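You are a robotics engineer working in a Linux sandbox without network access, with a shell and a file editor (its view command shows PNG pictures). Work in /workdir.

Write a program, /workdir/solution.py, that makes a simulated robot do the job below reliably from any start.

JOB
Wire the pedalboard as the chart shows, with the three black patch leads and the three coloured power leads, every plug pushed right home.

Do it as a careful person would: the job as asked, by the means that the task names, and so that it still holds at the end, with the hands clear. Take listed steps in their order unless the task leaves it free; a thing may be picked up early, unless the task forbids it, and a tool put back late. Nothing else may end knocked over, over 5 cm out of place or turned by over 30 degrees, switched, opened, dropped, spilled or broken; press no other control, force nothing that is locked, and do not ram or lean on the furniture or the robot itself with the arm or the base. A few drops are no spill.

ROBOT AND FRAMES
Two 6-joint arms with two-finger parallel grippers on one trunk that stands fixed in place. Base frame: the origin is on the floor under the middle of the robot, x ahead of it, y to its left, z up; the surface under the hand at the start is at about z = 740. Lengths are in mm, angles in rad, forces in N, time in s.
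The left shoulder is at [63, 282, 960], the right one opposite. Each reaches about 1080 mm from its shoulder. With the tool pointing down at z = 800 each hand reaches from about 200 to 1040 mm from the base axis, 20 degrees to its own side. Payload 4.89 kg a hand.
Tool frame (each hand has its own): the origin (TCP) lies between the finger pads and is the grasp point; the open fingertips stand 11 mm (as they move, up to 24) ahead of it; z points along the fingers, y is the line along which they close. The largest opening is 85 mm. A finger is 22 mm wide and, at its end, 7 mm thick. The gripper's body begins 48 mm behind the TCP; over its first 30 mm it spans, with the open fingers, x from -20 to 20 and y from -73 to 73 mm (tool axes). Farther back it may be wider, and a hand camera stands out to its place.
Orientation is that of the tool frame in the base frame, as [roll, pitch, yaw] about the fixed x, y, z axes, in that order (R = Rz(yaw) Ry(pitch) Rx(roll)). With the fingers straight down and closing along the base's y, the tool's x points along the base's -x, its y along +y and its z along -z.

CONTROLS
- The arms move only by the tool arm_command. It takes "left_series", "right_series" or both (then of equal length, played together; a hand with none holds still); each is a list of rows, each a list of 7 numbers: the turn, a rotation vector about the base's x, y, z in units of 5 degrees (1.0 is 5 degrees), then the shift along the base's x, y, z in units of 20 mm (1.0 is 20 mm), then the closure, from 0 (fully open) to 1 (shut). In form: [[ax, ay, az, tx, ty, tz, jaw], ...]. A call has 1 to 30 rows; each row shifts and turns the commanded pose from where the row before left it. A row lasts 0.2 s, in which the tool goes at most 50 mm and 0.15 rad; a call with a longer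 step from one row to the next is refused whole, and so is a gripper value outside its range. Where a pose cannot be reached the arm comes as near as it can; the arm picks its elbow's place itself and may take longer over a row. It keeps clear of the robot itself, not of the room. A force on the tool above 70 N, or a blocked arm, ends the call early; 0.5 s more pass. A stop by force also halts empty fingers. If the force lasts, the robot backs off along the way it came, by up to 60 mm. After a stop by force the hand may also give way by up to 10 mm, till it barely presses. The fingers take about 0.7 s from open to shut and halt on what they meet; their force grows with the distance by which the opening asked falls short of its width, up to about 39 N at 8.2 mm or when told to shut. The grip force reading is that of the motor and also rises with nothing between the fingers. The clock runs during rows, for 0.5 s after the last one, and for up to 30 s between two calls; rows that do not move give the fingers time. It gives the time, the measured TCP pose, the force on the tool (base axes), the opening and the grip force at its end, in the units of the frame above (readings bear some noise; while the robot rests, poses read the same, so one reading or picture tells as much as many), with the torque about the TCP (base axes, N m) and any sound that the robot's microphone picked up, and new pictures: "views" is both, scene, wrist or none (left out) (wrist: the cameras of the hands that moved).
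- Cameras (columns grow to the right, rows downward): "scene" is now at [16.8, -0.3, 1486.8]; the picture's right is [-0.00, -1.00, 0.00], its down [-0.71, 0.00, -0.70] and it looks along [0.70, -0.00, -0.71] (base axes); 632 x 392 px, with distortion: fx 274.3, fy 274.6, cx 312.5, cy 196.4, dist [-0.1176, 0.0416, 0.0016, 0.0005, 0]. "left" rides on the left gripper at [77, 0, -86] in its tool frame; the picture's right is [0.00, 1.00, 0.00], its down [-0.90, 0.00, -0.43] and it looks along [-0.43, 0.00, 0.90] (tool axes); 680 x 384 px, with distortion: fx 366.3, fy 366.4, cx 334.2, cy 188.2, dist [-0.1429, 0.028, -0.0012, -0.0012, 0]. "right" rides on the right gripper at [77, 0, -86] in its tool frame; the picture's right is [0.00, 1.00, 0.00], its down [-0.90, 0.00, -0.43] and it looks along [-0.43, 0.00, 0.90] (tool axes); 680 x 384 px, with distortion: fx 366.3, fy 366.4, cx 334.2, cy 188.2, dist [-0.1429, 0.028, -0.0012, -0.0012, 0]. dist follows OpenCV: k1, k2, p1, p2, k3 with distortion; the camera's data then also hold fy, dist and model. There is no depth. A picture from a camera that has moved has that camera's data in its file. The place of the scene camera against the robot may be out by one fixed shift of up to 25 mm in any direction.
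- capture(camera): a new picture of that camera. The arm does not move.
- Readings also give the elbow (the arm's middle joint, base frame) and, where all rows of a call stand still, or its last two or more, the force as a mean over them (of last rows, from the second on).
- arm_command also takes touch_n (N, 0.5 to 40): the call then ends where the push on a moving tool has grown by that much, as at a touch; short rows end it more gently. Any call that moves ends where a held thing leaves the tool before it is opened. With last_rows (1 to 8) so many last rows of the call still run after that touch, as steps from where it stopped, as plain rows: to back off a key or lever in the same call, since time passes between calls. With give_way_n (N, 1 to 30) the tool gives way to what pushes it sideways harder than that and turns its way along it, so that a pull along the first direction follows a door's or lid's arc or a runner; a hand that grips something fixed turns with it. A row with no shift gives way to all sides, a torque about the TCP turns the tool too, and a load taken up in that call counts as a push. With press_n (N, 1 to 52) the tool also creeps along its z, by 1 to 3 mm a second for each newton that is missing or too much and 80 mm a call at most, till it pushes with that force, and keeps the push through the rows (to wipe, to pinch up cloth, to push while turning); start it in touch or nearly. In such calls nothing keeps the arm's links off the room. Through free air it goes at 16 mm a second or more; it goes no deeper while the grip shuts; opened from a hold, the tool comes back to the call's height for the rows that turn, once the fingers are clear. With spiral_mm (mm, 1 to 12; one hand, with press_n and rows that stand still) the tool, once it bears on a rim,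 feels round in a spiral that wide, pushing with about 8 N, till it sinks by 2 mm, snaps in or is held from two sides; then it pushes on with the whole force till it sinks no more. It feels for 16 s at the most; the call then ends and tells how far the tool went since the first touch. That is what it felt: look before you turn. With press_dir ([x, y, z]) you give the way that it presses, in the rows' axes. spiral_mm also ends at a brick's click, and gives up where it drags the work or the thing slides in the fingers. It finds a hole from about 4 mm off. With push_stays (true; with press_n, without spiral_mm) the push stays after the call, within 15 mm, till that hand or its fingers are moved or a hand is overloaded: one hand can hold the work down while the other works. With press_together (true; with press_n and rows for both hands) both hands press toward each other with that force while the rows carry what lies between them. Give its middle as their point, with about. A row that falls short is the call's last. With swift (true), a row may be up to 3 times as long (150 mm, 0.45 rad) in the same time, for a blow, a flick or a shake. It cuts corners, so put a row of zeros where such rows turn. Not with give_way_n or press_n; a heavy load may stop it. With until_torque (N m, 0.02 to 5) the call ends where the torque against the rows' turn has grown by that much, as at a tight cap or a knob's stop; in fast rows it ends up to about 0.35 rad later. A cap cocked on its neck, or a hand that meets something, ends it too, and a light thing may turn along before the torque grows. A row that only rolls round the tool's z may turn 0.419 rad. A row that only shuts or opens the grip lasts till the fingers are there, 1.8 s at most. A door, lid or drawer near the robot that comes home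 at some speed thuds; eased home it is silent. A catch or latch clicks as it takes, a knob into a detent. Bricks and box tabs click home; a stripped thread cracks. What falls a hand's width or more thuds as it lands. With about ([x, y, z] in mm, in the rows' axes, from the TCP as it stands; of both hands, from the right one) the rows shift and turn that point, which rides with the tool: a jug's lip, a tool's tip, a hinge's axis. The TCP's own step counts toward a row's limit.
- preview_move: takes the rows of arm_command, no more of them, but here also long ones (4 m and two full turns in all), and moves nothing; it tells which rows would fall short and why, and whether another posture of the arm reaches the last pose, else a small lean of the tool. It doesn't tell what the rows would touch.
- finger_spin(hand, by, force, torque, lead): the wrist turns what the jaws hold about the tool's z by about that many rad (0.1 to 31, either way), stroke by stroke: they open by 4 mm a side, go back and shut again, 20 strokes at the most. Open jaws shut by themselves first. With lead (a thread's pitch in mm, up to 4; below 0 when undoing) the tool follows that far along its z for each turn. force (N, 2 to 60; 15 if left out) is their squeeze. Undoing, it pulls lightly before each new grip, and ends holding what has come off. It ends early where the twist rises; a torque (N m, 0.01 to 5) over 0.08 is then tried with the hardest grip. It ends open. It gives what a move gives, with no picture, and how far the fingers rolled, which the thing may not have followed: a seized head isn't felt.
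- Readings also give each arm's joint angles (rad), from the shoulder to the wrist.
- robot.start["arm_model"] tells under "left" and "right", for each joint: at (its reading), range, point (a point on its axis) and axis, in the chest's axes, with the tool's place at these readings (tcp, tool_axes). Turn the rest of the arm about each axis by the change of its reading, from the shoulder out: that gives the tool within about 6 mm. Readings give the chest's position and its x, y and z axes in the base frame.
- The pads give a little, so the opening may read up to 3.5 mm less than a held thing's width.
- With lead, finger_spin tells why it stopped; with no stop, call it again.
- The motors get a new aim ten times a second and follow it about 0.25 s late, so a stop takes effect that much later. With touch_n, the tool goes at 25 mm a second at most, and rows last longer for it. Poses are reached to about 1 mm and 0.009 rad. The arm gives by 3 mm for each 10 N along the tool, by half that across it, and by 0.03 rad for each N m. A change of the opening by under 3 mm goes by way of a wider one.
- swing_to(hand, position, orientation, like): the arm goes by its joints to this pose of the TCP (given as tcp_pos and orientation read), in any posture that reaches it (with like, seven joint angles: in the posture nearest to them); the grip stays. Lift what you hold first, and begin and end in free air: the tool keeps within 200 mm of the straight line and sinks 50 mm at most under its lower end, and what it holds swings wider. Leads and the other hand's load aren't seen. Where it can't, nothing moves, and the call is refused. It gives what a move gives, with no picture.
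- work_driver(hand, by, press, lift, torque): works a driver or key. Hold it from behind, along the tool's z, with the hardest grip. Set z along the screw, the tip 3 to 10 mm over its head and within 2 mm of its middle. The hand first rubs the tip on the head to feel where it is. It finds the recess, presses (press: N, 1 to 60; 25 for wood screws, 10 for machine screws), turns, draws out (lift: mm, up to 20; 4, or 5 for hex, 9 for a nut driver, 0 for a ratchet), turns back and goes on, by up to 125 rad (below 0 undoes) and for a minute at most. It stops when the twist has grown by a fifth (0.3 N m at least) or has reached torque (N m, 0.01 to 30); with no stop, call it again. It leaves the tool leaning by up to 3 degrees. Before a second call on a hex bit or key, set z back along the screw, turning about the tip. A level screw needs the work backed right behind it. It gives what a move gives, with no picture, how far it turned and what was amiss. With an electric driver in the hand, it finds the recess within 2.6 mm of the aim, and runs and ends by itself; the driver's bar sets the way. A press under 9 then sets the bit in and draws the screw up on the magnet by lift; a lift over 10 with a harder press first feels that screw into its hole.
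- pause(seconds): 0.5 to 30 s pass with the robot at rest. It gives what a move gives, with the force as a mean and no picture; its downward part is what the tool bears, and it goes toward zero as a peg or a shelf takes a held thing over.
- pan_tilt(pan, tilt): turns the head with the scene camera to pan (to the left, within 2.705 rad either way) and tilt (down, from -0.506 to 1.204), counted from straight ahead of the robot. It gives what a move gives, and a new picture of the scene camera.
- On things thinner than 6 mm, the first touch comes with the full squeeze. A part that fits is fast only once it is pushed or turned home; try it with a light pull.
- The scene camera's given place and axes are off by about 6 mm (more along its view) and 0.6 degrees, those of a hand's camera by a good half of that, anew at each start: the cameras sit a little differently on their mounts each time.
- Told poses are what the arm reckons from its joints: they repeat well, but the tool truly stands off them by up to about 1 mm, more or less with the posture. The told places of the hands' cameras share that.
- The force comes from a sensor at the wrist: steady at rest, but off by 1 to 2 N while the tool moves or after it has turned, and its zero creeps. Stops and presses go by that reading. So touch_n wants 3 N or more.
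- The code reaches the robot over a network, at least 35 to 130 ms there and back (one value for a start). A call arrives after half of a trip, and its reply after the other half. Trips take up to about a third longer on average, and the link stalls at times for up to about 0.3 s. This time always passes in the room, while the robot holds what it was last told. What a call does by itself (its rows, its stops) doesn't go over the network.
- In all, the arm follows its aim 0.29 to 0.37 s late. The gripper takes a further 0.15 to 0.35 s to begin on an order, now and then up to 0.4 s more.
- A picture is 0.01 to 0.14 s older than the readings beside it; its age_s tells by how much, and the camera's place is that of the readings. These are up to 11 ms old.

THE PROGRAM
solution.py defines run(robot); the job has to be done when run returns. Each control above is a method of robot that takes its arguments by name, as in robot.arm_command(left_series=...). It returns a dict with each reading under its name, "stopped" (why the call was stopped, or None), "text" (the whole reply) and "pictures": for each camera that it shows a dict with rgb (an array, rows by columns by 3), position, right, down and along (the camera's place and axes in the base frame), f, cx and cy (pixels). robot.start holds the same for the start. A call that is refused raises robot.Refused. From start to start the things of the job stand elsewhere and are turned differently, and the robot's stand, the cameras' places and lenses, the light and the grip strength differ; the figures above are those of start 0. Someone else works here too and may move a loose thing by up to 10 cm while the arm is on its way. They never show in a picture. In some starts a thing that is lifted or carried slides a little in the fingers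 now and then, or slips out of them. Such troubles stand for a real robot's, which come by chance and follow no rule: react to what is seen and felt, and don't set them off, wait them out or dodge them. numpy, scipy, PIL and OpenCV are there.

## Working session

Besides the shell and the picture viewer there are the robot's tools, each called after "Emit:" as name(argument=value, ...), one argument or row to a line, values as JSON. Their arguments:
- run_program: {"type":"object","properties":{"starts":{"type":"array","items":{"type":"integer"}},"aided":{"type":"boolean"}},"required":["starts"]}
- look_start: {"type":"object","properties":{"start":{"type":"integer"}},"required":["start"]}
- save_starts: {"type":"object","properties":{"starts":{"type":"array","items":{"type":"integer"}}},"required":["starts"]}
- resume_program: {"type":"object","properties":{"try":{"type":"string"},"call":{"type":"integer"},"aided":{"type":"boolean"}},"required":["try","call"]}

Start 0 reads:
t: 0.0
left_tcp_pos: [526.6, 295.1, 1014.0]
left_orientation: [3.142, 0.0, 3.142]
left_wrist_force: [0.0, 0.0, 0.0]
left_torque: [0.0, 0.0, 0.0]
left_width: 85.2
left_grip_force: 0.4
left_joint angles: [-0.019, -0.014, 0.0, 1.92, 1.906, 1.571, -0.019]
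left_elbow: [54.1, 412.9, 1385.1]
right_tcp_pos: [517.8, -215.1, 1069.3]
right_orientation: [-3.141, 0.0, 3.141]
right_wrist_force: [0.0, 0.0, 0.0]
right_torque: [0.0, 0.0, 0.0]
right_width: 85.2
right_grip_force: 0.1
right_joint angles: [0.15, -0.003, 0.0, 1.765, 1.759, 1.571, 0.15]
right_elbow: [56.9, -413.1, 1385.1]
chest position: [0.0, -0.2, 960.1]
chest axes: [[1.0, 0.0, 0.0], [0.0, 1.0, 0.0], [0.0, 0.0, 1.0]]
head pan, tilt: [-0.003, 0.789]
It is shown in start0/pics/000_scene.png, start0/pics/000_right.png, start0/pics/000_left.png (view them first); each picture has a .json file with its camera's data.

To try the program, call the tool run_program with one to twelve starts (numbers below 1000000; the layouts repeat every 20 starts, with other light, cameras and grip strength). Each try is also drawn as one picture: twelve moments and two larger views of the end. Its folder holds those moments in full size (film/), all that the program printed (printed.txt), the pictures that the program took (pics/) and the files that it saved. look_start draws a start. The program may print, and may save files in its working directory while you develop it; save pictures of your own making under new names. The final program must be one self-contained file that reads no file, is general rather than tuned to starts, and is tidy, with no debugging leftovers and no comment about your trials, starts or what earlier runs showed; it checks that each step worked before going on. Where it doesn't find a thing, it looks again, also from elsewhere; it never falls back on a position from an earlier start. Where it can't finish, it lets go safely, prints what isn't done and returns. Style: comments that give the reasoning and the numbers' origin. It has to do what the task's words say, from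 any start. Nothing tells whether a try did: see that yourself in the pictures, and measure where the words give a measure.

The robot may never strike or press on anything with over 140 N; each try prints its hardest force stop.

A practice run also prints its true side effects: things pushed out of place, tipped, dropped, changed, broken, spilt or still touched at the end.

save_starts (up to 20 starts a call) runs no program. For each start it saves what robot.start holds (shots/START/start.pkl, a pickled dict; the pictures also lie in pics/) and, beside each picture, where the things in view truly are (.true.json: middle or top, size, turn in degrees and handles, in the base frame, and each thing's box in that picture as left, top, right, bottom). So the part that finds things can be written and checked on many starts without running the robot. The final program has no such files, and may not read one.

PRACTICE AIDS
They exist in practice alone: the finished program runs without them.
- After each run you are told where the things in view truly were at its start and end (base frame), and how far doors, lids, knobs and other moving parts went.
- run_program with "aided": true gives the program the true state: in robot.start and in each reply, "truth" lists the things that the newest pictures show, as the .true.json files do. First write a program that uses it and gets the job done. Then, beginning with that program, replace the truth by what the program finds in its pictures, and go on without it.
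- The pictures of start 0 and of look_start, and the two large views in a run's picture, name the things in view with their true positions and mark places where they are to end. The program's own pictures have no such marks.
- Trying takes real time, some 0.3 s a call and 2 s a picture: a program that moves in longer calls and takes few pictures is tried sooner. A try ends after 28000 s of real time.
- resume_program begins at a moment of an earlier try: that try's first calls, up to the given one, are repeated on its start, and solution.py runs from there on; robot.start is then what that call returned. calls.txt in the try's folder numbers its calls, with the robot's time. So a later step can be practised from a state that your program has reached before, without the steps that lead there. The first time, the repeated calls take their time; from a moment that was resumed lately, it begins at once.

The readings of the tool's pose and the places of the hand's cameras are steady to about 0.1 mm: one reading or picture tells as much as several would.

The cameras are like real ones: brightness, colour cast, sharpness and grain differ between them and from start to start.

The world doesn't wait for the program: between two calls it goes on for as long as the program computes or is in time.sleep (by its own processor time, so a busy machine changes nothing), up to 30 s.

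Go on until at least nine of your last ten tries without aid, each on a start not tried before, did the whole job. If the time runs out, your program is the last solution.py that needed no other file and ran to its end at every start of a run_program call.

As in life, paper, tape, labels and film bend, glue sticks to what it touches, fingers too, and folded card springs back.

```bash
cd /workdir; ls -laR . | head -50; for f in start0/pics/*.json; do echo $f; cat $f; echo; done; nproc; free -g; python3 -c "import cv2, scipy, numpy; print(cv2.__version__, scipy.__version__, numpy.__version__)"; pip list 2>/dev/null
```

```text
.:
total 16
drwxr-xr-x  4 agent agent 4096 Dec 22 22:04 .
drwxr-xr-x 22 root  root  4096 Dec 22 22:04 ..
drwxr-xr-x  2 agent agent 4096 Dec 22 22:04 pics
drwxr-xr-x  3 agent agent 4096 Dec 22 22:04 start0

./pics:
total 8
drwxr-xr-x 2 agent agent 4096 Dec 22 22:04 .
drwxr-xr-x 4 agent agent 4096 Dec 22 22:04 ..

./start0:
total 12
drwxr-xr-x 3 agent agent 4096 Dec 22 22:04 .
drwxr-xr-x 4 agent agent 4096 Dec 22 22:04 ..
drwxr-xr-x 2 agent agent 4096 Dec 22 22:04 pics

./start0/pics:
total 956
drwxr-xr-x 2 agent agent   4096 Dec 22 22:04 .
drwxr-xr-x 3 agent agent   4096 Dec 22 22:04 ..
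-rw-r--r-- 1 agent agent    273 Jan  1  1970 000_left.json
-rw-r--r-- 1 agent agent 279070 Jan  1  1970 000_left.png
-rw-r--r-- 1 agent agent    271 Jan  1  1970 000_right.json
-rw-r--r-- 1 agent agent 394470 Jan  1  1970 000_right.png
-rw-r--r-- 1 agent agent    270 Jan  1  1970 000_scene.json
-rw-r--r-- 1 agent agent 278455 Jan  1  1970 000_scene.png
start0/pics/000_left.json
{"position": [450.3, 294.9, 1100.6], "right": [0.0002, 1.0, 0.0001], "down": [0.9031, -0.0002, 0.4294], "along": [0.4294, -0.0001, -0.9031], "f": 366.3, "cx": 334.2, "cy": 188.2, "fy": 366.4, "dist": [-0.1429, 0.028, -0.0012, -0.0012, 0], "model": "radial", "age_s": 0.033}
start0/pics/000_right.json
{"position": [440.4, -214.8, 1155.3], "right": [0.0005, 1.0, 0.0006], "down": [0.903, -0.0007, 0.4295], "along": [0.4295, 0.0003, -0.903], "f": 366.3, "cx": 334.2, "cy": 188.2, "fy": 366.4, "dist": [-0.1429, 0.028, -0.0012, -0.0012, 0], "model": "radial", "age_s": 0.052}
start0/pics/000_scene.json
{"position": [16.8, -0.3, 1486.8], "right": [-0.0033, -1.0, 0.0], "down": [-0.7097, 0.0023, -0.7045], "along": [0.7045, -0.0023, -0.7097], "f": 274.3, "cx": 312.5, "cy": 196.4, "fy": 274.6, "dist": [-0.1176, 0.0416, 0.0016, 0.0005, 0], "model": "radial", "age_s": 0.038}
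2
               total        used        free      shared  buff/cache   available
Mem:               3           0           3           0           0           3
Swap:              0           0           0
4.12.0 1.16.1 2.3.5
```

View /workdir/start0/pics/000_scene.png

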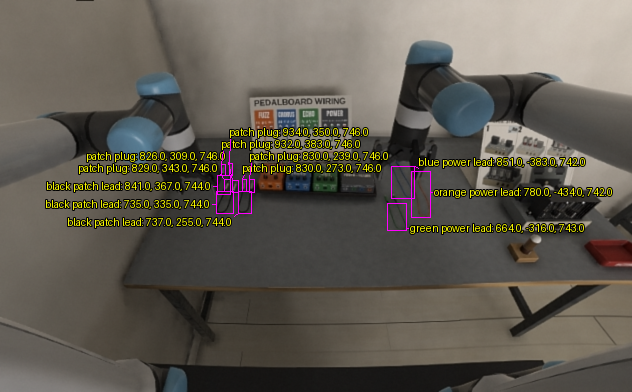

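View /workdir/start0/pics/000_right.png

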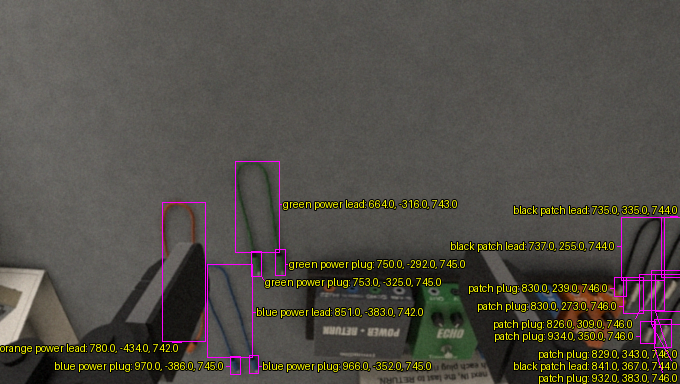

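View /workdir/start0/pics/000_left.png

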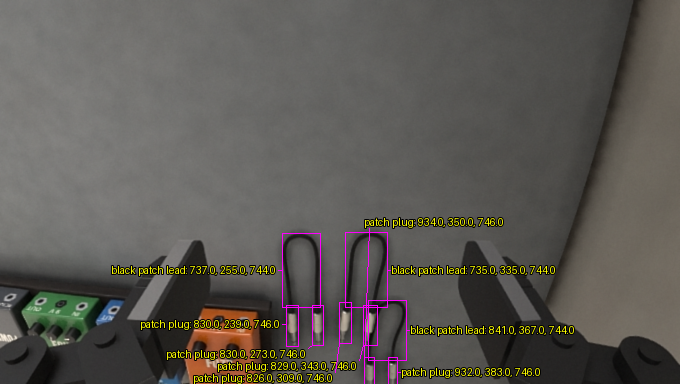

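Emit:
save_starts(
  starts=[0,1,2,3,4,5,6,7,8,9,10,11,12,13,14,15,16,17,18,19],
)

```text
shots/0: start.pkl, pics/000_scene.true.json, pics/000_right.true.json, pics/000_left.true.json
shots/1: start.pkl, pics/000_scene.true.json, pics/000_right.true.json, pics/000_left.true.json
shots/2: start.pkl, pics/000_scene.true.json, pics/000_right.true.json, pics/000_left.true.json
shots/3: start.pkl, pics/000_scene.true.json, pics/000_right.true.json, pics/000_left.true.json
shots/4: start.pkl, pics/000_scene.true.json, pics/000_right.true.json, pics/000_left.true.json
shots/5: start.pkl, pics/000_scene.true.json, pics/000_right.true.json, pics/000_left.true.json
shots/6: start.pkl, pics/000_scene.true.json, pics/000_right.true.json, pics/000_left.true.json
shots/7: start.pkl, pics/000_scene.true.json, pics/000_right.true.json, pics/000_left.true.json
shots/8: start.pkl, pics/000_scene.true.json, pics/000_right.true.json, pics/000_left.true.json
shots/9: start.pkl, pics/000_scene.true.json, pics/000_right.true.json, pics/000_left.true.json
shots/10: start.pkl, pics/000_scene.true.json, pics/000_right.true.json, pics/000_left.true.json
shots/11: start.pkl, pics/000_scene.true.json, pics/000_right.true.json, pics/000_left.true.json
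shots/12: start.pkl, pics/000_scene.true.json, pics/000_right.true.json, pics/000_left.true.json
shots/13: start.pkl, pics/000_scene.true.json, pics/000_right.true.json, pics/000_left.true.json
shots/14: start.pkl, pics/000_scene.true.json, pics/000_right.true.json, pics/000_left.true.json
shots/15: start.pkl, pics/000_scene.true.json, pics/000_right.true.json, pics/000_left.true.json
shots/16: start.pkl, pics/000_scene.true.json, pics/000_right.true.json, pics/000_left.true.json
shots/17: start.pkl, pics/000_scene.true.json, pics/000_right.true.json, pics/000_left.true.json
shots/18: start.pkl, pics/000_scene.true.json, pics/000_right.true.json, pics/000_left.true.json
shots/19: start.pkl, pics/000_scene.true.json, pics/000_right.true.json, pics/000_left.true.json
```

```bash
cd /workdir; mkdir -p v; python3 -c "
import pickle,cv2,numpy as np
ims=[]
for s in range(20):
    d=pickle.load(open(f'shots/{s}/start.pkl','rb'))
    im=d['pictures']['scene']['rgb'][70:270,150:480]
    im=cv2.resize(im,None,fx=2,fy=2,interpolation=cv2.INTER_CUBIC)
    cv2.putText(im,str(s),(5,25),0,1,(255,255,0),2)
    ims.append(im)
for k in range(2):
    g=ims[k*10:k*10+10]+[np.zeros_like(ims[0])]*2
    cv2.imwrite(f'v/sheet{k}.png',np.vstack([np.hstack(g[i*3:i*3+3]) for i in range(4)])[...,::-1])
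"
```

```text
(no output)
```

View /workdir/v/sheet0.png

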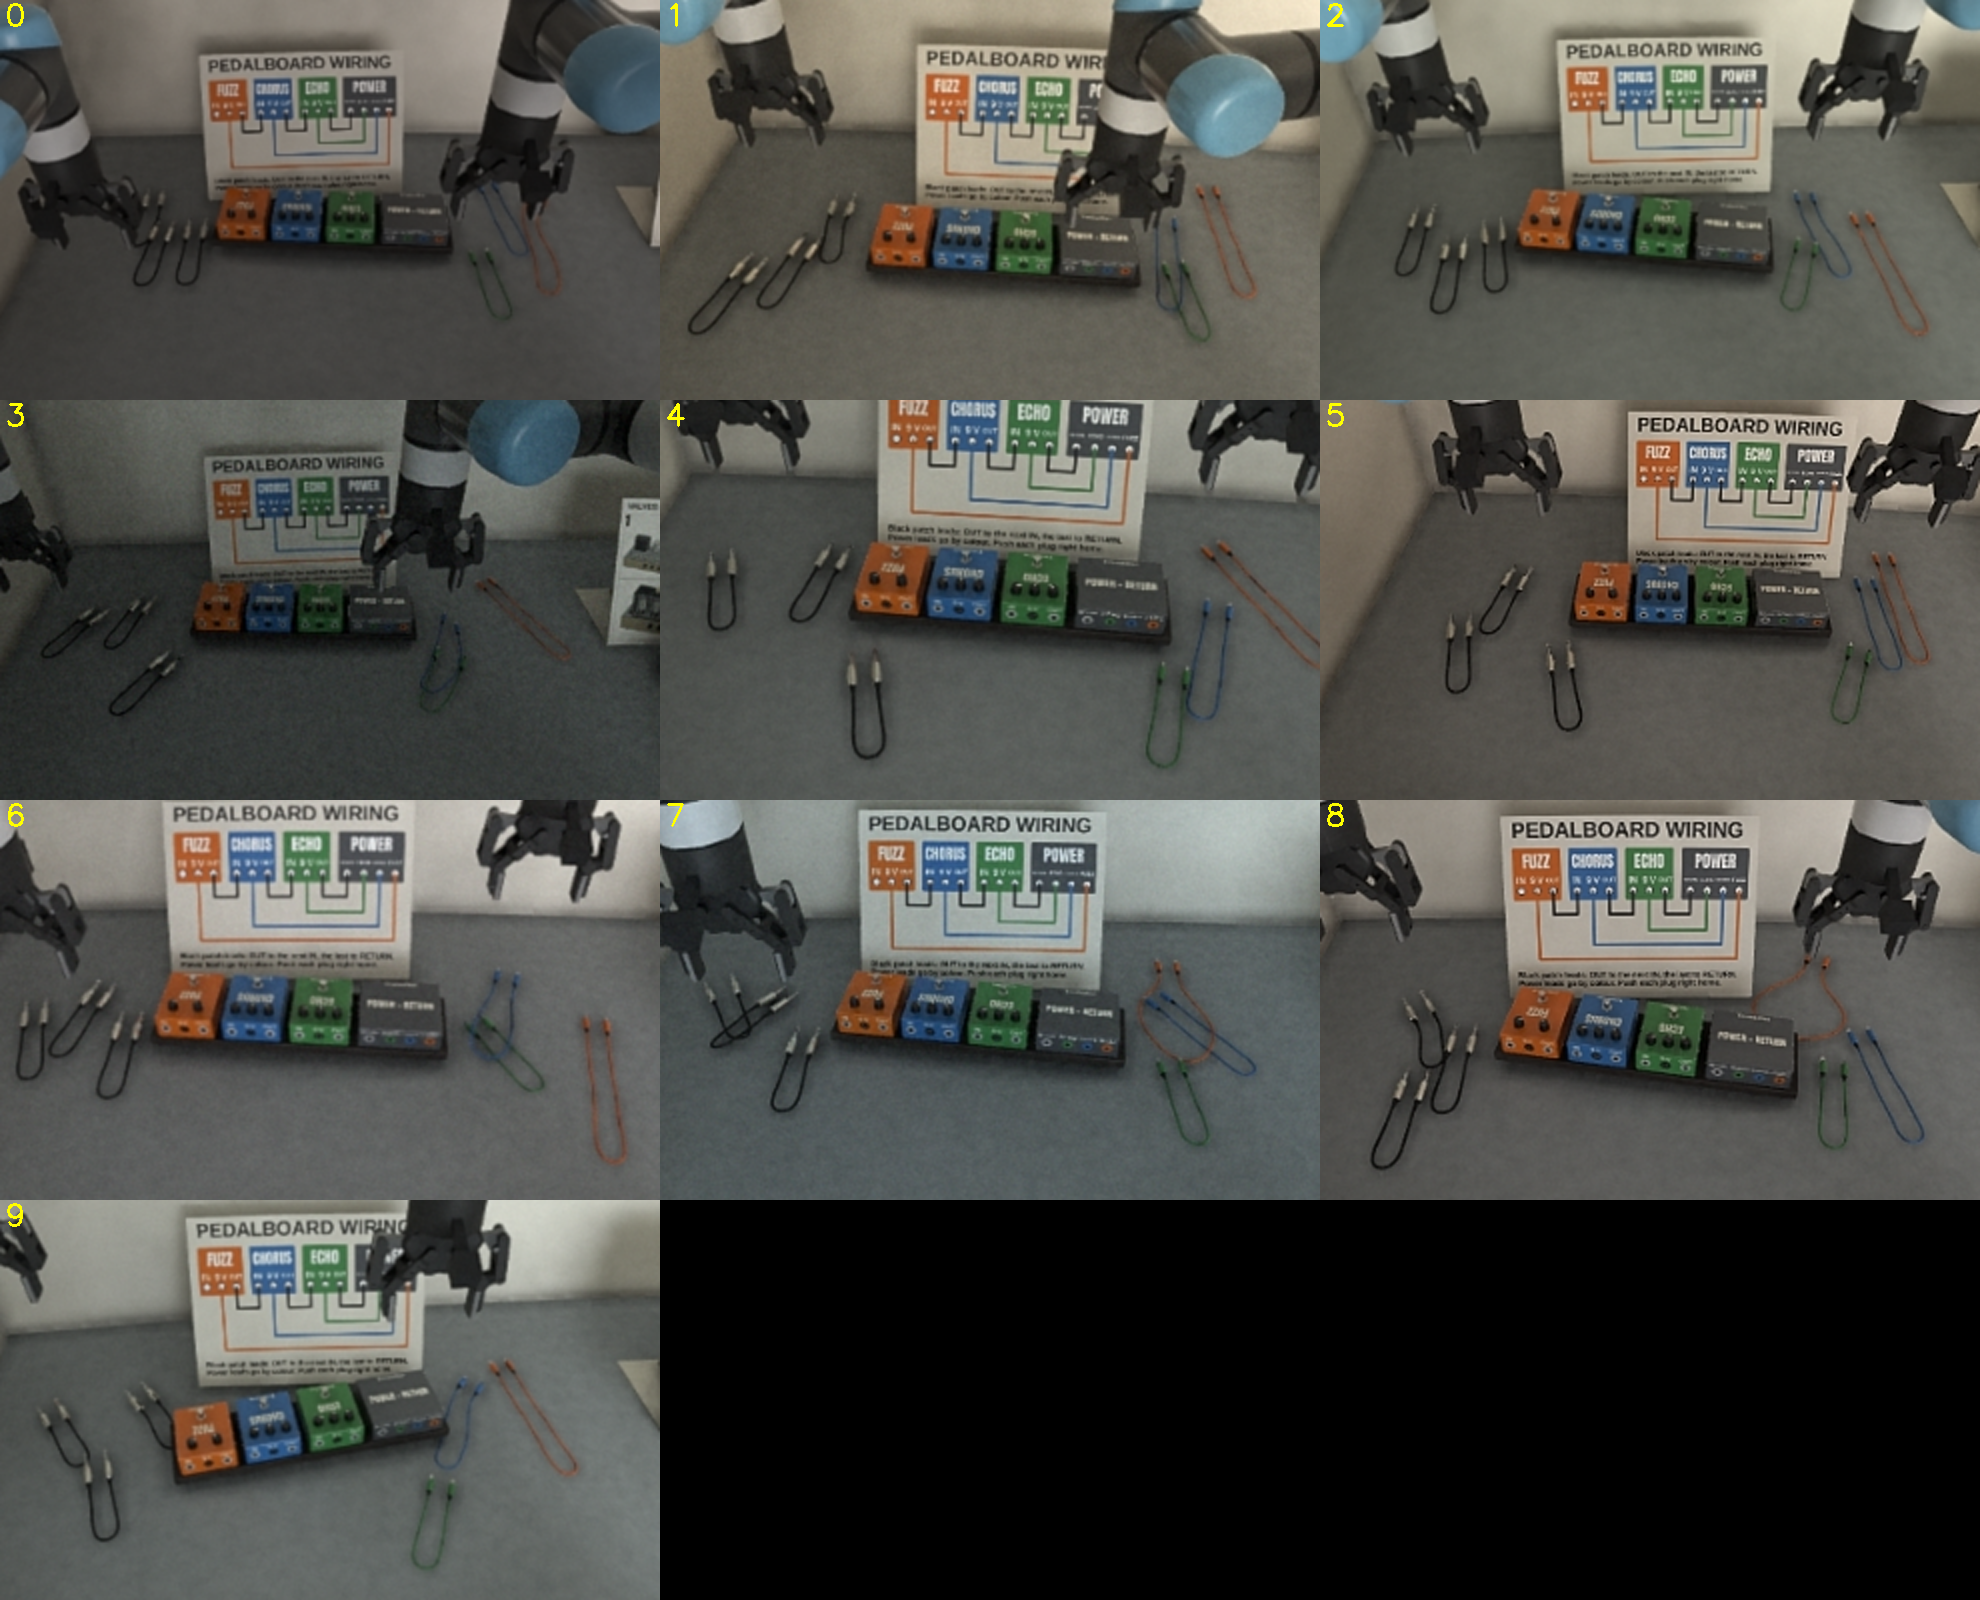

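View /workdir/v/sheet1.png

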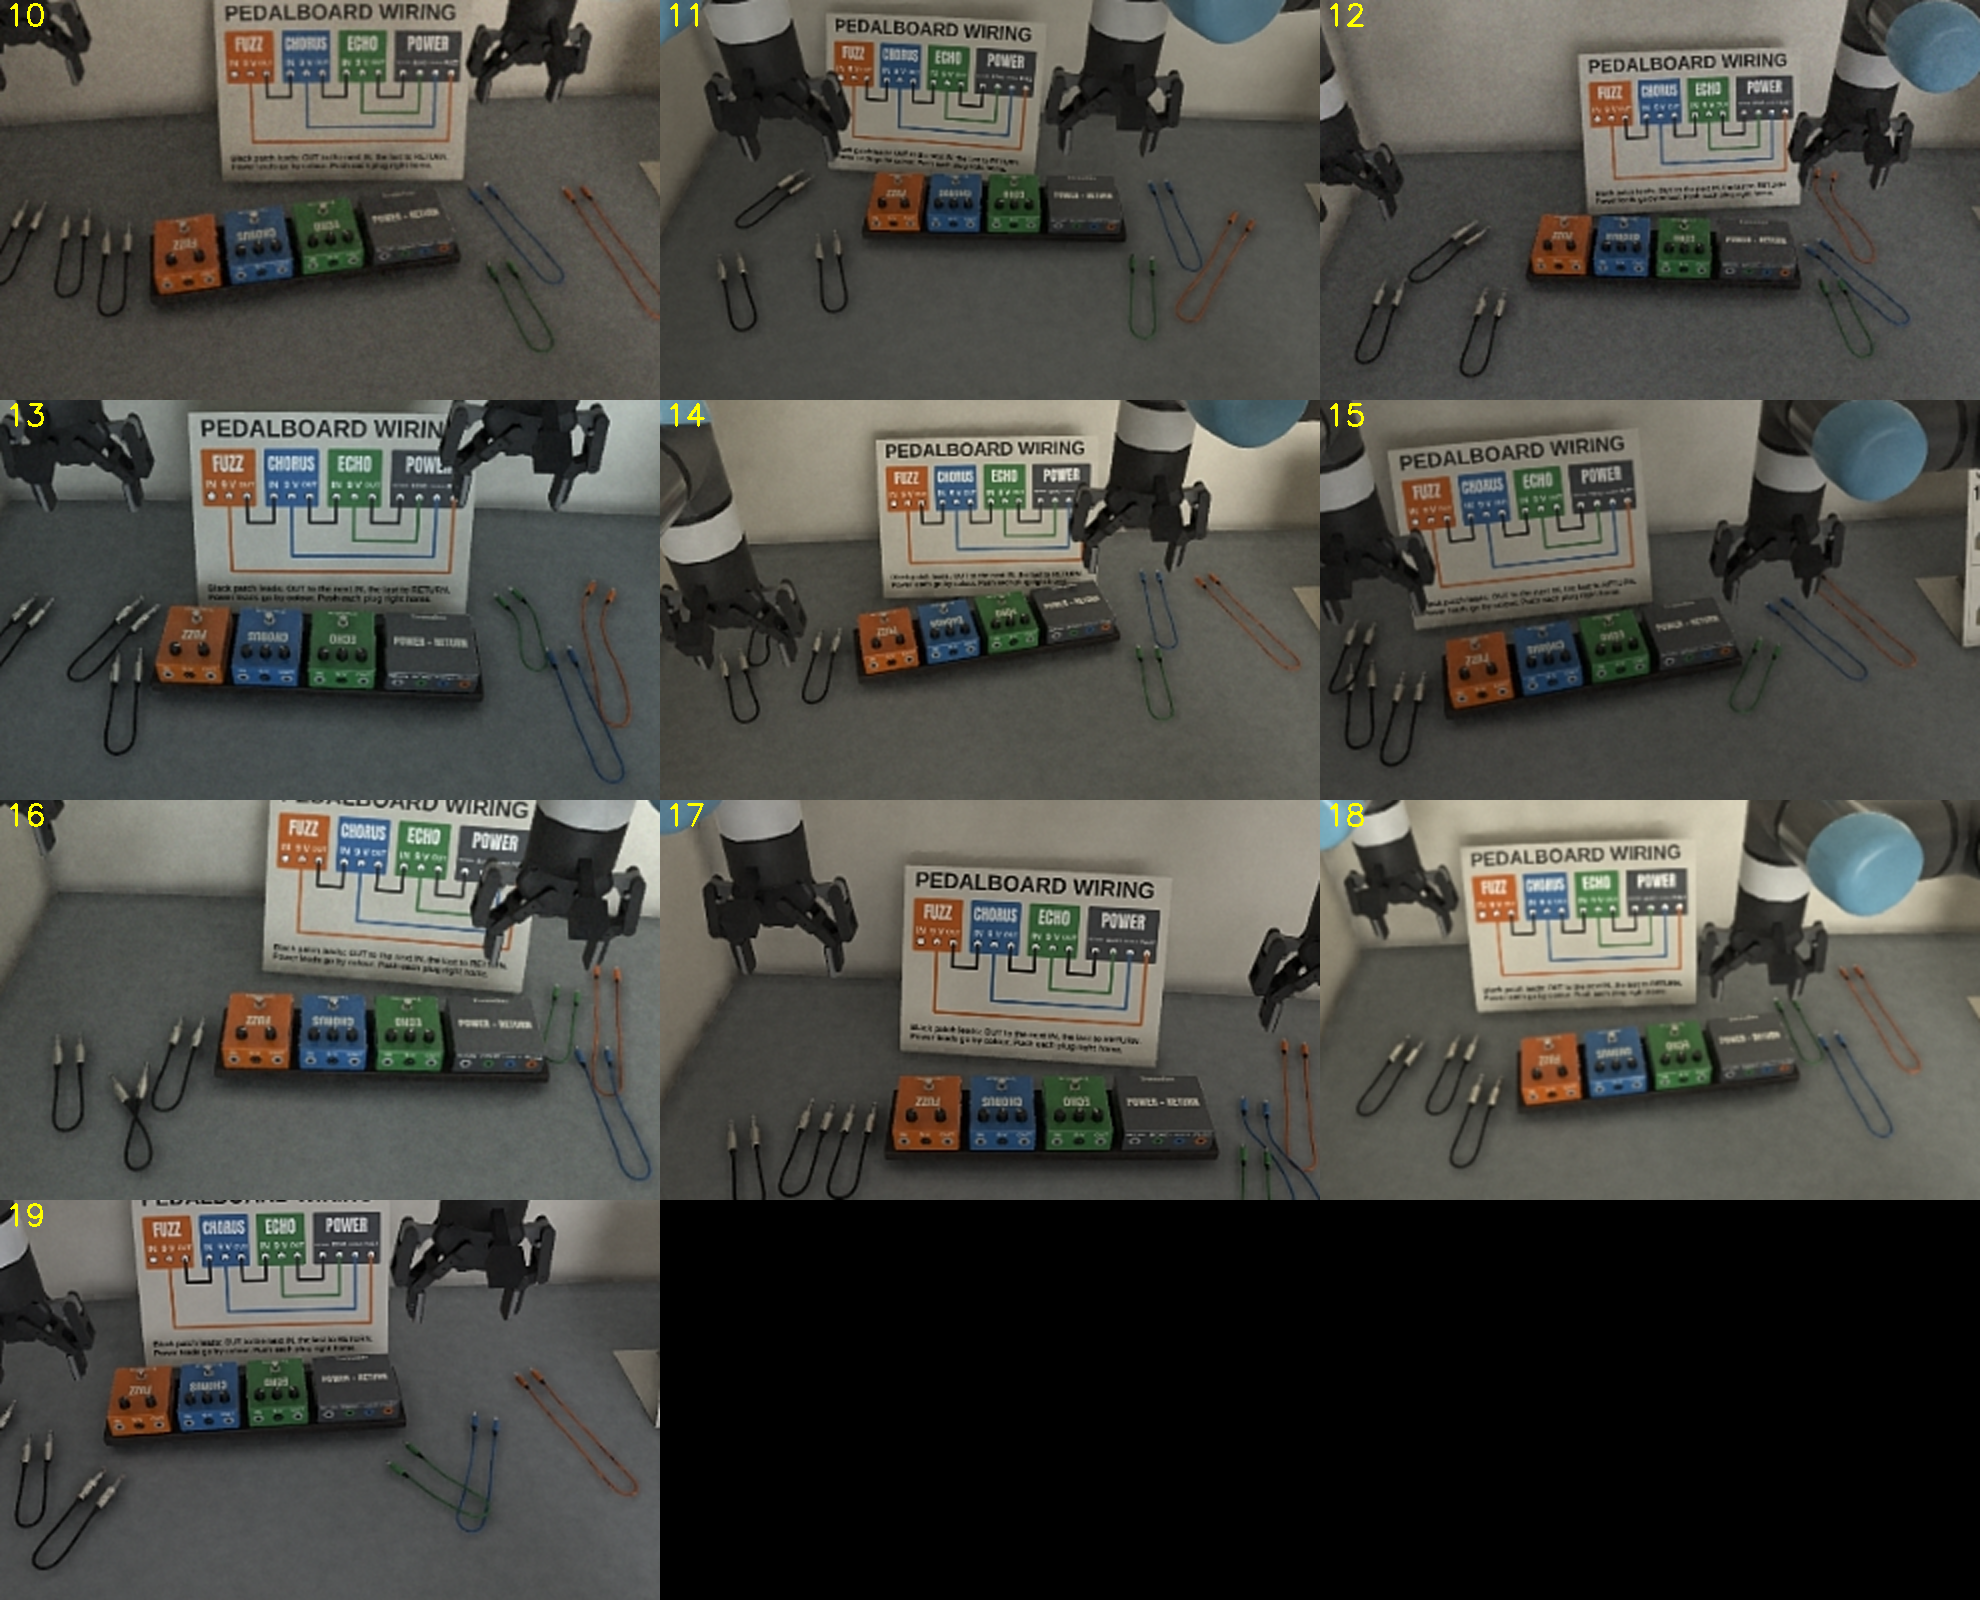

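```bash
cd /workdir; python3 -c "
import json,pickle
for s in range(20):
    seen={}
    for c in ['scene','left','right']:
        for t in json.load(open(f'shots/{s}/pics/000_{c}.true.json'))['things']:
            seen[(t['name'],tuple(t.get('centre',t.get('top',[]))))]=t
    d=pickle.load(open(f'shots/{s}/start.pkl','rb'))
    print(s,'chest',d['chest position'],d['left_tcp_pos'],d['right_tcp_pos'],d['head pan, tilt'],[ (p['f'],p['rgb'].shape[:2]) for p in d['pictures'].values()])
    print('   ',' '.join(f\"{k[0][:2]}({k[1][0]:.0f},{k[1][1]:.0f},{k[1][2]:.0f},{t['yaw']+90:.0f})\" for k,t in seen.items() if 'plug' in k[0]), [k[0] for k in seen if 'plug' not in k[0] and 'lead' not in k[0]])
"
```

```text
0 chest [0.0, -0.2, 960.1] [526.6, 295.1, 1014.0] [517.8, -215.1, 1069.3] [-0.003, 0.789] [(274.3, (392, 632)), (366.3, (384, 680)), (366.3, (384, 680))]
    pa(830,273,746,0) pa(830,239,746,1) pa(829,343,746,-6) pa(826,309,746,-5) pa(932,383,746,4) pa(934,350,746,5) gr(750,-292,745,5) gr(753,-325,745,5) bl(966,-352,745,7) bl(970,-386,745,7) []
1 chest [0.0, -0.3, 960.1] [617.4, 305.6, 1059.2] [547.6, -117.0, 1008.3] [0.082, 0.824] [(285.2, (392, 632)), (366.3, (384, 680)), (366.3, (384, 680))]
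    pa(829,352,746,-1) pa(829,318,746,-1) pa(721,392,746,-14) pa(713,359,746,-14) pa(660,481,746,-19) pa(649,449,746,-18) gr(709,-270,745,7) gr(715,-305,745,8) bl(836,-270,745,-6) ['pedalboard']
2 chest [0.0, -0.2, 960.1] [636.1, 254.4, 1050.0] [587.8, -283.3, 1090.4] [-0.047, 0.841] [(274.1, (392, 632)), (366.3, (384, 680)), (366.3, (384, 680))]
    pa(763,279,746,10) pa(769,245,746,10) pa(725,347,746,0) pa(725,313,746,0) pa(813,430,746,-2) pa(812,396,746,-1) gr(707,-310,745,-23) gr(693,-342,745,-23) bl(838,-341,745,-1) bl(837,-375,745,-1) []
3 chest [0.0, -0.0, 960.0] [650.7, 435.6, 1020.4] [546.1, -127.9, 1089.3] [-0.033, 0.785] [(265.8, (392, 632)), (366.3, (384, 680)), (366.3, (384, 680))]
    pa(753,315,746,-32) pa(735,286,746,-32) pa(938,404,746,-18) pa(928,372,746,-18) pa(907,506,746,-30) pa(890,477,746,-30) gr(762,-244,745,-20) gr(731,-292,745,-25) bl(870,-279,745,-20) bl(836,-303,745,-3) []
4 chest [-0.0, -0.2, 960.1] [694.6, 358.4, 1041.7] [617.0, -189.0, 1095.9] [0.089, 0.845] [(350.3, (392, 632)), (366.3, (384, 680)), (366.3, (384, 680))]
    pa(625,266,746,14) pa(633,233,746,14) pa(862,365,746,-10) pa(856,332,746,-10) pa(821,546,746,19) pa(832,513,746,19) gr(659,-161,745,-10) gr(653,-195,745,-10) bl(797,-241,745,-13) bl(789,-274,745,-13) []
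5 chest [-0.1, 0.1, 960.0] [582.6, 224.5, 1077.3] [590.5, -263.4, 1083.0] [0.086, 0.883] [(276.3, (392, 632)), (366.3, (384, 680)), (366.3, (384, 680))]
    pa(599,215,746,16) pa(608,182,746,16) pa(799,336,746,-11) pa(793,302,746,-11) pa(658,412,746,14) pa(667,379,746,14) gr(652,-304,745,-20) gr(640,-336,745,-20) bl(828,-351,745,3) bl(830,-385,745,3) []
6 chest [-0.1, 0.0, 960.0] [530.5, 344.3, 1061.9] [649.6, -211.8, 1084.3] [0.033, 0.819] [(322.0, (392, 632)), (366.3, (384, 680)), (366.3, (384, 680))]
    pa(746,378,746,1) pa(746,344,746,1) pa(828,451,746,-14) pa(820,417,746,-14) pa(770,549,746,15) pa(779,516,746,15) gr(759,-204,745,30) gr(776,-234,745,30) bl(897,-266,745,-18) bl(886,-298,745,-18) []
7 chest [0.0, 0.1, 960.1] [557.4, 253.3, 1087.8] [416.9, -577.1, 1135.4] [0.031, 0.768] [(340.2, (392, 632)), (366.3, (384, 680)), (366.3, (384, 680))]
    pa(813,327,746,-1) pa(812,293,746,-1) pa(928,394,747,-35) pa(912,367,747,-32) pa(936,510,747,34) pa(960,469,746,27) gr(769,-261,745,6) gr(772,-295,745,6) bl(927,-271,745,35) bl(946,-298,745,35) []
8 chest [-0.1, 0.0, 959.9] [517.5, 312.3, 1107.9] [568.4, -215.5, 1051.8] [0.016, 0.829] [(316.8, (392, 632)), (366.3, (384, 680)), (366.3, (384, 680))]
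    pa(701,332,746,-1) pa(700,298,746,-1) pa(604,390,746,-4) pa(601,356,746,-4) pa(768,422,746,33) pa(787,393,746,34) gr(655,-264,745,-11) gr(648,-297,745,-10) bl(720,-326,745,10) bl(726,-359,745,10) []
9 chest [-0.0, -0.0, 960.0] [618.8, 336.4, 1110.2] [535.1, -167.6, 1109.4] [-0.096, 0.866] [(288.2, (392, 632)), (366.3, (384, 680)), (366.3, (384, 680))]
    pa(797,281,746,34) pa(816,253,746,34) pa(638,342,747,14) pa(646,308,746,14) pa(771,445,746,31) pa(789,416,746,31) gr(555,-221,745,-22) gr(542,-253,745,-22) bl(788,-333,745,-37) bl(768,-360,745,-37) []
10 chest [0.1, -0.1, 959.9] [672.4, 276.8, 1073.4] [660.0, -316.5, 1022.1] [-0.094, 0.864] [(313.0, (392, 632)), (366.3, (384, 680)), (366.3, (384, 680))]
    pa(703,278,746,2) pa(705,244,746,2) pa(742,351,746,3) pa(744,317,746,3) pa(776,437,746,-10) pa(769,404,746,-10) gr(589,-319,745,9) gr(595,-353,745,9) bl(756,-336,745,19) bl(767,-368,745,19) []
11 chest [0.0, -0.1, 960.1] [509.3, 234.2, 1091.7] [546.0, -125.8, 1076.2] [0.035, 0.85] [(281.7, (392, 632)), (366.3, (384, 680)), (366.3, (384, 680))]
    pa(663,319,746,17) pa(673,286,746,17) pa(846,424,746,-34) pa(827,396,746,-34) pa(609,482,746,28) pa(625,452,746,28) gr(646,-233,745,-7) gr(642,-266,745,-7) bl(843,-299,745,7) bl(847,-333,745,7) []
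12 chest [0.1, -0.1, 959.9] [634.8, 368.0, 1021.7] [666.9, -260.4, 1037.3] [0.002, 0.75] [(309.7, (392, 632)), (366.3, (384, 680)), (366.3, (384, 680))]
    pa(726,269,746,-4) pa(724,235,746,-4) pa(913,337,746,-35) pa(894,309,746,-35) pa(751,451,746,-1) pa(750,417,746,-1) gr(753,-312,745,7) gr(757,-346,745,7) bl(844,-311,745,31) bl(862,-340,745,31) []
13 chest [0.1, 0.1, 959.9] [554.2, 265.1, 1079.6] [536.7, -162.3, 1112.3] [0.031, 0.895] [(325.4, (392, 632)), (366.3, (384, 680)), (366.3, (384, 680))]
    pa(586,326,746,7) pa(590,292,746,7) pa(701,336,746,-29) pa(685,306,746,-29) pa(701,509,746,-19) pa(690,477,746,-19) gr(745,-262,745,30) gr(762,-291,745,30) bl(630,-321,745,9) bl(635,-355,745,9) []
14 chest [0.0, 0.0, 960.1] [507.4, 238.2, 1042.1] [584.0, -193.1, 1097.7] [-0.04, 0.771] [(307.8, (392, 632)), (366.3, (384, 680)), (366.3, (384, 680))]
    pa(850,270,746,-3) pa(848,236,746,-3) pa(944,377,746,-25) pa(930,346,746,-25) pa(794,431,746,24) pa(807,400,746,24) gr(793,-307,745,-4) gr(791,-341,745,-4) bl(1019,-365,745,-5) bl(1016,-399,745,-5) []
15 chest [0.1, 0.1, 960.1] [613.9, 205.6, 1023.9] [589.2, -244.8, 1020.9] [-0.136, 0.761] [(328.7, (392, 632)), (366.3, (384, 680)), (366.3, (384, 680))]
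    pa(758,268,746,-5) pa(755,234,746,-5) pa(903,369,746,-7) pa(899,335,746,-7) pa(791,351,746,7) pa(796,317,746,7) gr(782,-316,745,-33) gr(763,-345,745,-33) bl(872,-369,745,24) bl(886,-400,745,24) []
16 chest [0.1, -0.0, 960.1] [659.6, 403.6, 1103.2] [537.0, -160.7, 1076.9] [0.058, 0.82] [(349.4, (392, 632)), (366.3, (384, 680)), (366.3, (384, 680))]
    pa(728,277,746,-3) pa(726,244,746,-3) pa(613,335,747,218) pa(625,304,748,182) pa(676,446,746,17) pa(682,414,746,17) gr(858,-308,745,-17) gr(848,-341,745,-16) bl(720,-321,745,9) bl(723,-365,745,-5) []
17 chest [-0.1, 0.1, 960.1] [597.8, 263.0, 1106.8] [562.3, -264.5, 1090.9] [0.079, 0.703] [(350.6, (392, 632)), (366.3, (384, 680)), (366.3, (384, 680))]
    pa(719,280,746,0) pa(719,246,746,0) pa(717,346,746,-1) pa(717,312,746,-1) pa(666,445,746,23) pa(679,414,746,23) gr(695,-298,745,-9) gr(689,-331,745,-9) bl(795,-317,745,-9) bl(789,-351,745,-9) []
18 chest [-0.2, 0.0, 960.0] [705.1, 309.4, 1019.0] [538.8, -154.0, 1027.4] [-0.035, 0.831] [(287.5, (392, 632)), (366.3, (384, 680)), (366.3, (384, 680))]
    pa(622,265,746,-9) pa(617,232,746,-9) pa(724,323,746,-10) pa(718,289,746,-10) pa(723,425,746,-18) pa(713,393,746,-18) gr(809,-281,745,8) gr(814,-315,745,8) bl(710,-344,745,10) bl(716,-377,745,10) []
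19 chest [-0.0, 0.1, 960.0] [565.6, 256.4, 1019.9] [524.8, -195.7, 1110.2] [-0.087, 0.848] [(326.7, (392, 632)), (366.3, (384, 680)), (366.3, (384, 680))]
    pa(621,274,746,-28) pa(605,244,746,-28) pa(697,387,746,5) pa(700,353,746,5) pa(783,472,746,-12) pa(776,439,746,-12) gr(623,-180,745,41) gr(659,-210,745,34) bl(710,-319,745,-15) bl(698,-350,745,-19) []
```

Emit:
look_start(
  start=7,
)

```text
t: 0.0
left_tcp_pos: [557.4, 253.3, 1087.8]
left_orientation: [3.141, -0.001, -3.142]
left_wrist_force: [0.0, 0.0, 0.0]
left_torque: [0.0, 0.0, 0.0]
left_width: 85.2
left_grip_force: 0.1
left_joint angles: [0.065, 0.047, 0.0, 1.663, 1.707, 1.571, 0.066]
left_elbow: [78.9, 412.3, 1385.1]
right_tcp_pos: [416.9, -577.1, 1135.4]
right_orientation: [3.141, 0.0, 3.142]
right_wrist_force: [0.0, 0.0, 0.0]
right_torque: [0.0, 0.0, 0.0]
right_width: 85.2
right_grip_force: 0.1
right_joint angles: [-0.764, -0.3, 0.0, 1.841, 1.541, 1.571, -0.766]
right_elbow: [-26.0, -327.9, 1366.0]
chest position: [0.0, 0.1, 960.1]
chest axes: [[1.0, 0.0, 0.0], [0.0, 1.0, 0.0], [0.0, 0.0, 1.0]]
head pan, tilt: [0.031, 0.768]
pictures: runs/002_start7/pics/000_scene.png, runs/002_start7/pics/000_right.png, runs/002_start7/pics/000_left.png
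```

View /workdir/runs/002_start7/pics/000_scene.png

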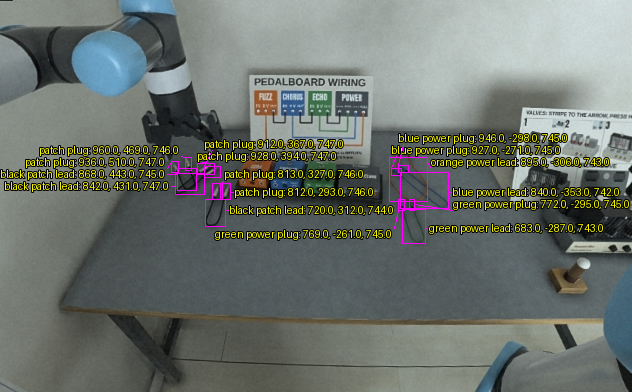

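```bash
cd /workdir; grep -l pedalboard shots/*/pics/*.true.json; python3 -c "
import json
for c in ['left','right']:
  for t in json.load(open(f'shots/1/pics/000_{c}.true.json'))['things']:
    if 'pedal' in t['name']: print(t)
"; ls -R runs
```

```text
shots/1/pics/000_left.true.json
shots/1/pics/000_right.true.json
shots/1/pics/000_scene.true.json
{'name': 'pedalboard', 'centre': [728.0, 16.0, 779.0], 'size': [470.0, 128.0, 79.0], 'yaw': -90.0, 'tilt': 0, 'foot_top_z': [740.0, 819.0], 'box': [-28, 139, 294, 250]}
{'name': 'pedalboard', 'centre': [728.0, 16.0, 779.0], 'size': [470.0, 128.0, 79.0], 'yaw': -90.0, 'tilt': 0, 'foot_top_z': [740.0, 819.0], 'box': [241, 209, 664, 327]}
runs:
002_start7

runs/002_start7:
pics

runs/002_start7/pics:
000_left.json
000_left.png
000_right.json
000_right.png
000_scene.json
000_scene.png
```

```bash
cd /workdir; mkdir -p dev; cat > dev/base0.py <<'EOF'
import numpy as np, cv2, time, os, json
from scipy.spatial.transform import Rotation as Rot
DOWN=np.diag([-1.,1,-1])
def Rz(a): return Rot.from_rotvec([0,0,a]).as_matrix()
def Ry(a): return Rot.from_rotvec([0,a,0]).as_matrix()
def ori(yaw=0,lean=0): return Rz(yaw)@Ry(-lean)@DOWN
class B:
    def __init__(s,robot):
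        s.r=robot; s.last=robot.start; s.jaw={h:0. for h in('left','right')}
    def pose(s,h): return np.array(s.last[h+'_tcp_pos']),Rot.from_euler('xyz',s.last[h+'_orientation']).as_matrix()
    def cmd(s,h,rows,**k):
        t=time.time()
        s.last=s.r.arm_command(**{h+'_series':[[float(v) for v in r] for r in rows]},**k)
        l=s.last
        print(f"t={l['t']} real={time.time()-t:.1f}",h,l[h+'_tcp_pos'],l[h+'_orientation'],'F',l[h+'_wrist_force'],'w',l[h+'_width'],l[h+'_grip_force'],l['stopped'],{k:v for k,v in l.items() if k not in s.r.start and k!='truth'})
        return l
    def go(s,h,p,R=None,jaw=None,step=40,**k):
        p0,R0=s.pose(h)
        if R is None: R=R0
        if jaw is not None: s.jaw[h]=jaw
        d=np.array(p,float)-p0; w=Rot.from_matrix(R@R0.T).as_rotvec()
        n=int(max(1,np.ceil(np.linalg.norm(d)/step),np.ceil(np.linalg.norm(w)/.13)))
        print('go',np.round(p,1))
        return s.cmd(h,[[*(np.degrees(w)/5/n),*(d/20/n),s.jaw[h]]]*n+[[0]*6+[s.jaw[h]]]*(0 if 'touch_n' in k else 1),**k)
    def grip(s,h,j,**k):
        s.jaw[h]=j
        return s.cmd(h,[[0]*6+[j]],**k)
EOF
cat dev/base0.py > solution.py; cat >> solution.py <<'EOF'
def run(robot):
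    print(os.getcwd(), os.path.exists('/workdir/dev'))
    b=B(robot)
    D=np.radians
    b.go('right',[500,-400,1050],ori())
    r=b.go('left',[700,16,1050],ori(0,D(-10)),views='both'); print(r['text']); print(r.get('truth'))
    b.go('left',[700,0,950],ori(0,D(50)),views='wrist')
    for y in (150,50,-50,-150):
        r=b.go('left',[600,y,790],ori(0,D(35)),views='wrist'); print(r.get('truth'))
    for y in (-150,-50,50,150):
        r=b.go('left',[660,y,850],ori(0,0),views='wrist'); print(r.get('truth'))
    r=b.go('left',[720,376,900],ori(0,D(-25)),views='wrist'); print(r.get('truth'))
    r=b.go('left',[720,376,800],ori(0,0),views='wrist'); print(r.get('truth'))
    b.go('left',[600,376,1000],ori(0,0))
    r=b.go('right',[750,-330,900],ori(0,D(-25)),views='wrist'); print(r.get('truth'))
    r=b.go('right',[730,-310,810],ori(0,0),views='wrist'); print(r.get('truth'))
EOF
```

```text
(no output)
```

Emit:
run_program(
  starts=[1],
  aided=true,
)

```text
start 1: the program ran to its end; ended at 32 s after 16 calls; force stops 0; side effects: none; picture: runs/003_start1/film.png
truly, at the start (base frame, mm): black patch lead middle [737.0, 331.0, 744.0]; patch plug middle [829.0, 352.0, 746.0], turned -91.0 degrees; patch plug middle [829.0, 318.0, 746.0], turned -91.0 degrees; black patch lead middle [627.0, 398.0, 744.0]; patch plug middle [721.0, 392.0, 746.0], turned -104.0 degrees; patch plug middle [713.0, 359.0, 746.0], turned -104.0 degrees; black patch lead middle [567.0, 495.0, 744.0]; patch plug middle [660.0, 481.0, 746.0], turned -109.0 degrees; patch plug middle [649.0, 449.0, 746.0], turned -108.0 degrees; green power lead middle [625.0, -300.0, 744.0]; green power plug middle [709.0, -270.0, 745.0], turned -83.0 degrees; green power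 plug middle [715.0, -305.0, 745.0], turned -82.0 degrees; blue power lead middle [715.0, -275.0, 742.0]; blue power plug middle [836.0, -270.0, 745.0], turned -96.0 degrees; orange power lead middle [782.0, -397.0, 742.0]; pedalboard middle [728.0, 16.0, 779.0], turned -90.0 degrees
truly, at the end (base frame, mm): black patch lead middle [737.0, 331.0, 744.0]; patch plug middle [829.0, 352.0, 746.0], turned -91.0 degrees; patch plug middle [829.0, 318.0, 746.0], turned -91.0 degrees; black patch lead middle [627.0, 398.0, 744.0]; patch plug middle [721.0, 392.0, 746.0], turned -104.0 degrees; patch plug middle [713.0, 359.0, 746.0], turned -104.0 degrees; black patch lead middle [567.0, 495.0, 744.0]; patch plug middle [660.0, 481.0, 746.0], turned -109.0 degrees; patch plug middle [649.0, 449.0, 746.0], turned -108.0 degrees; green power lead middle [625.0, -300.0, 744.0]; green power plug middle [709.0, -270.0, 745.0], turned -83.0 degrees; green power plug middle [715.0, -305.0, 745.0], turned -82.0 degrees; blue power lead middle [715.0, -275.0, 742.0]; blue power plug middle [836.0, -270.0, 745.0], turned -96.0 degrees; blue power plug middle [828.0, -303.0, 745.0], turned -95.0 degrees; orange power lead middle [782.0, -397.0, 742.0]
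], 'corners': [[689.0, 338.0, 742.0], [693.0, 313.0, 742.0], [794.0, 319.0, 746.0], [794.0, 353.0, 746.0]], 'top_z': 747.0}, {'name': 'patch plug', 'centre': [829.0, 352.0, 746.0], 'size': [13.0, 13.0, 74.0], 'yaw': -91.0, 'tilt': 90, 'foot_top_z': [740.0, 753.0]}, {'name': 'patch plug', 'centre': [829.0, 318.0, 746.0], 'size': [13.0, 13.0, 74.0], 'yaw': -91.0, 'tilt': 90, 'foot_top_z': [740.0, 753.0]}, {'name': 'black patch lead', 'centre': [627.0, 398.0, 744.0], 'corners': [[581.0, 395.0, 742.0], [679.0, 368.0, 746.0], [687.0, 401.0, 746.0], [584.0, 420.0, 743.0]], 'top_z': 747.0}, {'name': 'patch plug', 'centre': [721.0, 392.0, 746.0], 'size': [13.0, 13.0, 74.0], 'yaw': -104.0, 'tilt': 90, 'foot_top_z': [740.0, 753.0]}, {'name': 'patch plug', 'centre': [713.0, 359.0, 746.0], 'size': [13.0, 13.0, 74.0], 'yaw': -104.0, 'tilt': 90, 'foot_top_z': [740.0, 753.0]}, {'name': 'black patch lead', 'centre': [567.0, 495.0, 744.0], 'corners': [[518.0, 500.0, 743.0], [616.0, 460.0, 746.0], [627.0, 493.0, 746.0], [525.0, 520.0, 743.0]], 'top_z': 747.0}, {'name': 'patch plug', 'centre': [660.0, 481.0, 746.0], 'size': [13.0, 13.0, 74.0], 'yaw': -109.0, 'tilt': 90, 'foot_top_z': [740.0, 753.0]}, {'name': 'patch plug', 'centre': [649.0, 449.0, 746.0], 'size': [13.0, 13.0, 74.0], 'yaw': -108.0, 'tilt': 90, 'foot_top_z': [740.0, 753.0]}, {'name': 'green power lead', 'centre': [625.0, -300.0, 744.0], 'corners': [[568.0, -296.0, 746.0], [573.0, -321.0, 742.0], [695.0, -308.0, 745.0], [689.0, -272.0, 745.0]], 'top_z': 747.0}, {'name': 'green power plug', 'centre': [709.0, -270.0, 745.0], 'size': [10.0, 10.0, 44.0], 'yaw': -83.0, 'tilt': 90, 'foot_top_z': [739.0, 751.0]}, {'name': 'green power plug', 'centre': [715.0, -305.0, 745.0], 'size': [10.0, 10.0, 44.0], 'yaw': -82.0, 'tilt': 90, 'foot_top_z':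 [739.0, 751.0]}, {'name': 'blue power lead', 'centre': [715.0, -275.0, 742.0], 'corners': [[628.0, -278.0, 742.0], [809.0, -302.0, 745.0], [817.0, -268.0, 745.0], [629.0, -254.0, 742.0]], 'top_z': 745.0}, {'name': 'blue power plug', 'centre': [836.0, -270.0, 745.0], 'size': [10.0, 10.0, 44.0], 'yaw': -96.0, 'tilt': 90, 'foot_top_z': [740.0, 750.0]}, {'name': 'blue power plug', 'centre': [828.0, -303.0, 745.0], 'size': [10.0, 10.0, 44.0], 'yaw': -95.0, 'tilt': 90, 'foot_top_z': [740.0, 750.0]}, {'name': 'orange power lead', 'centre': [782.0, -397.0, 742.0], 'corners': [[665.0, -391.0, 742.0], [666.0, -415.0, 742.0], [911.0, -407.0, 745.0], [909.0, -373.0, 745.0]], 'top_z': 745.0}]
```

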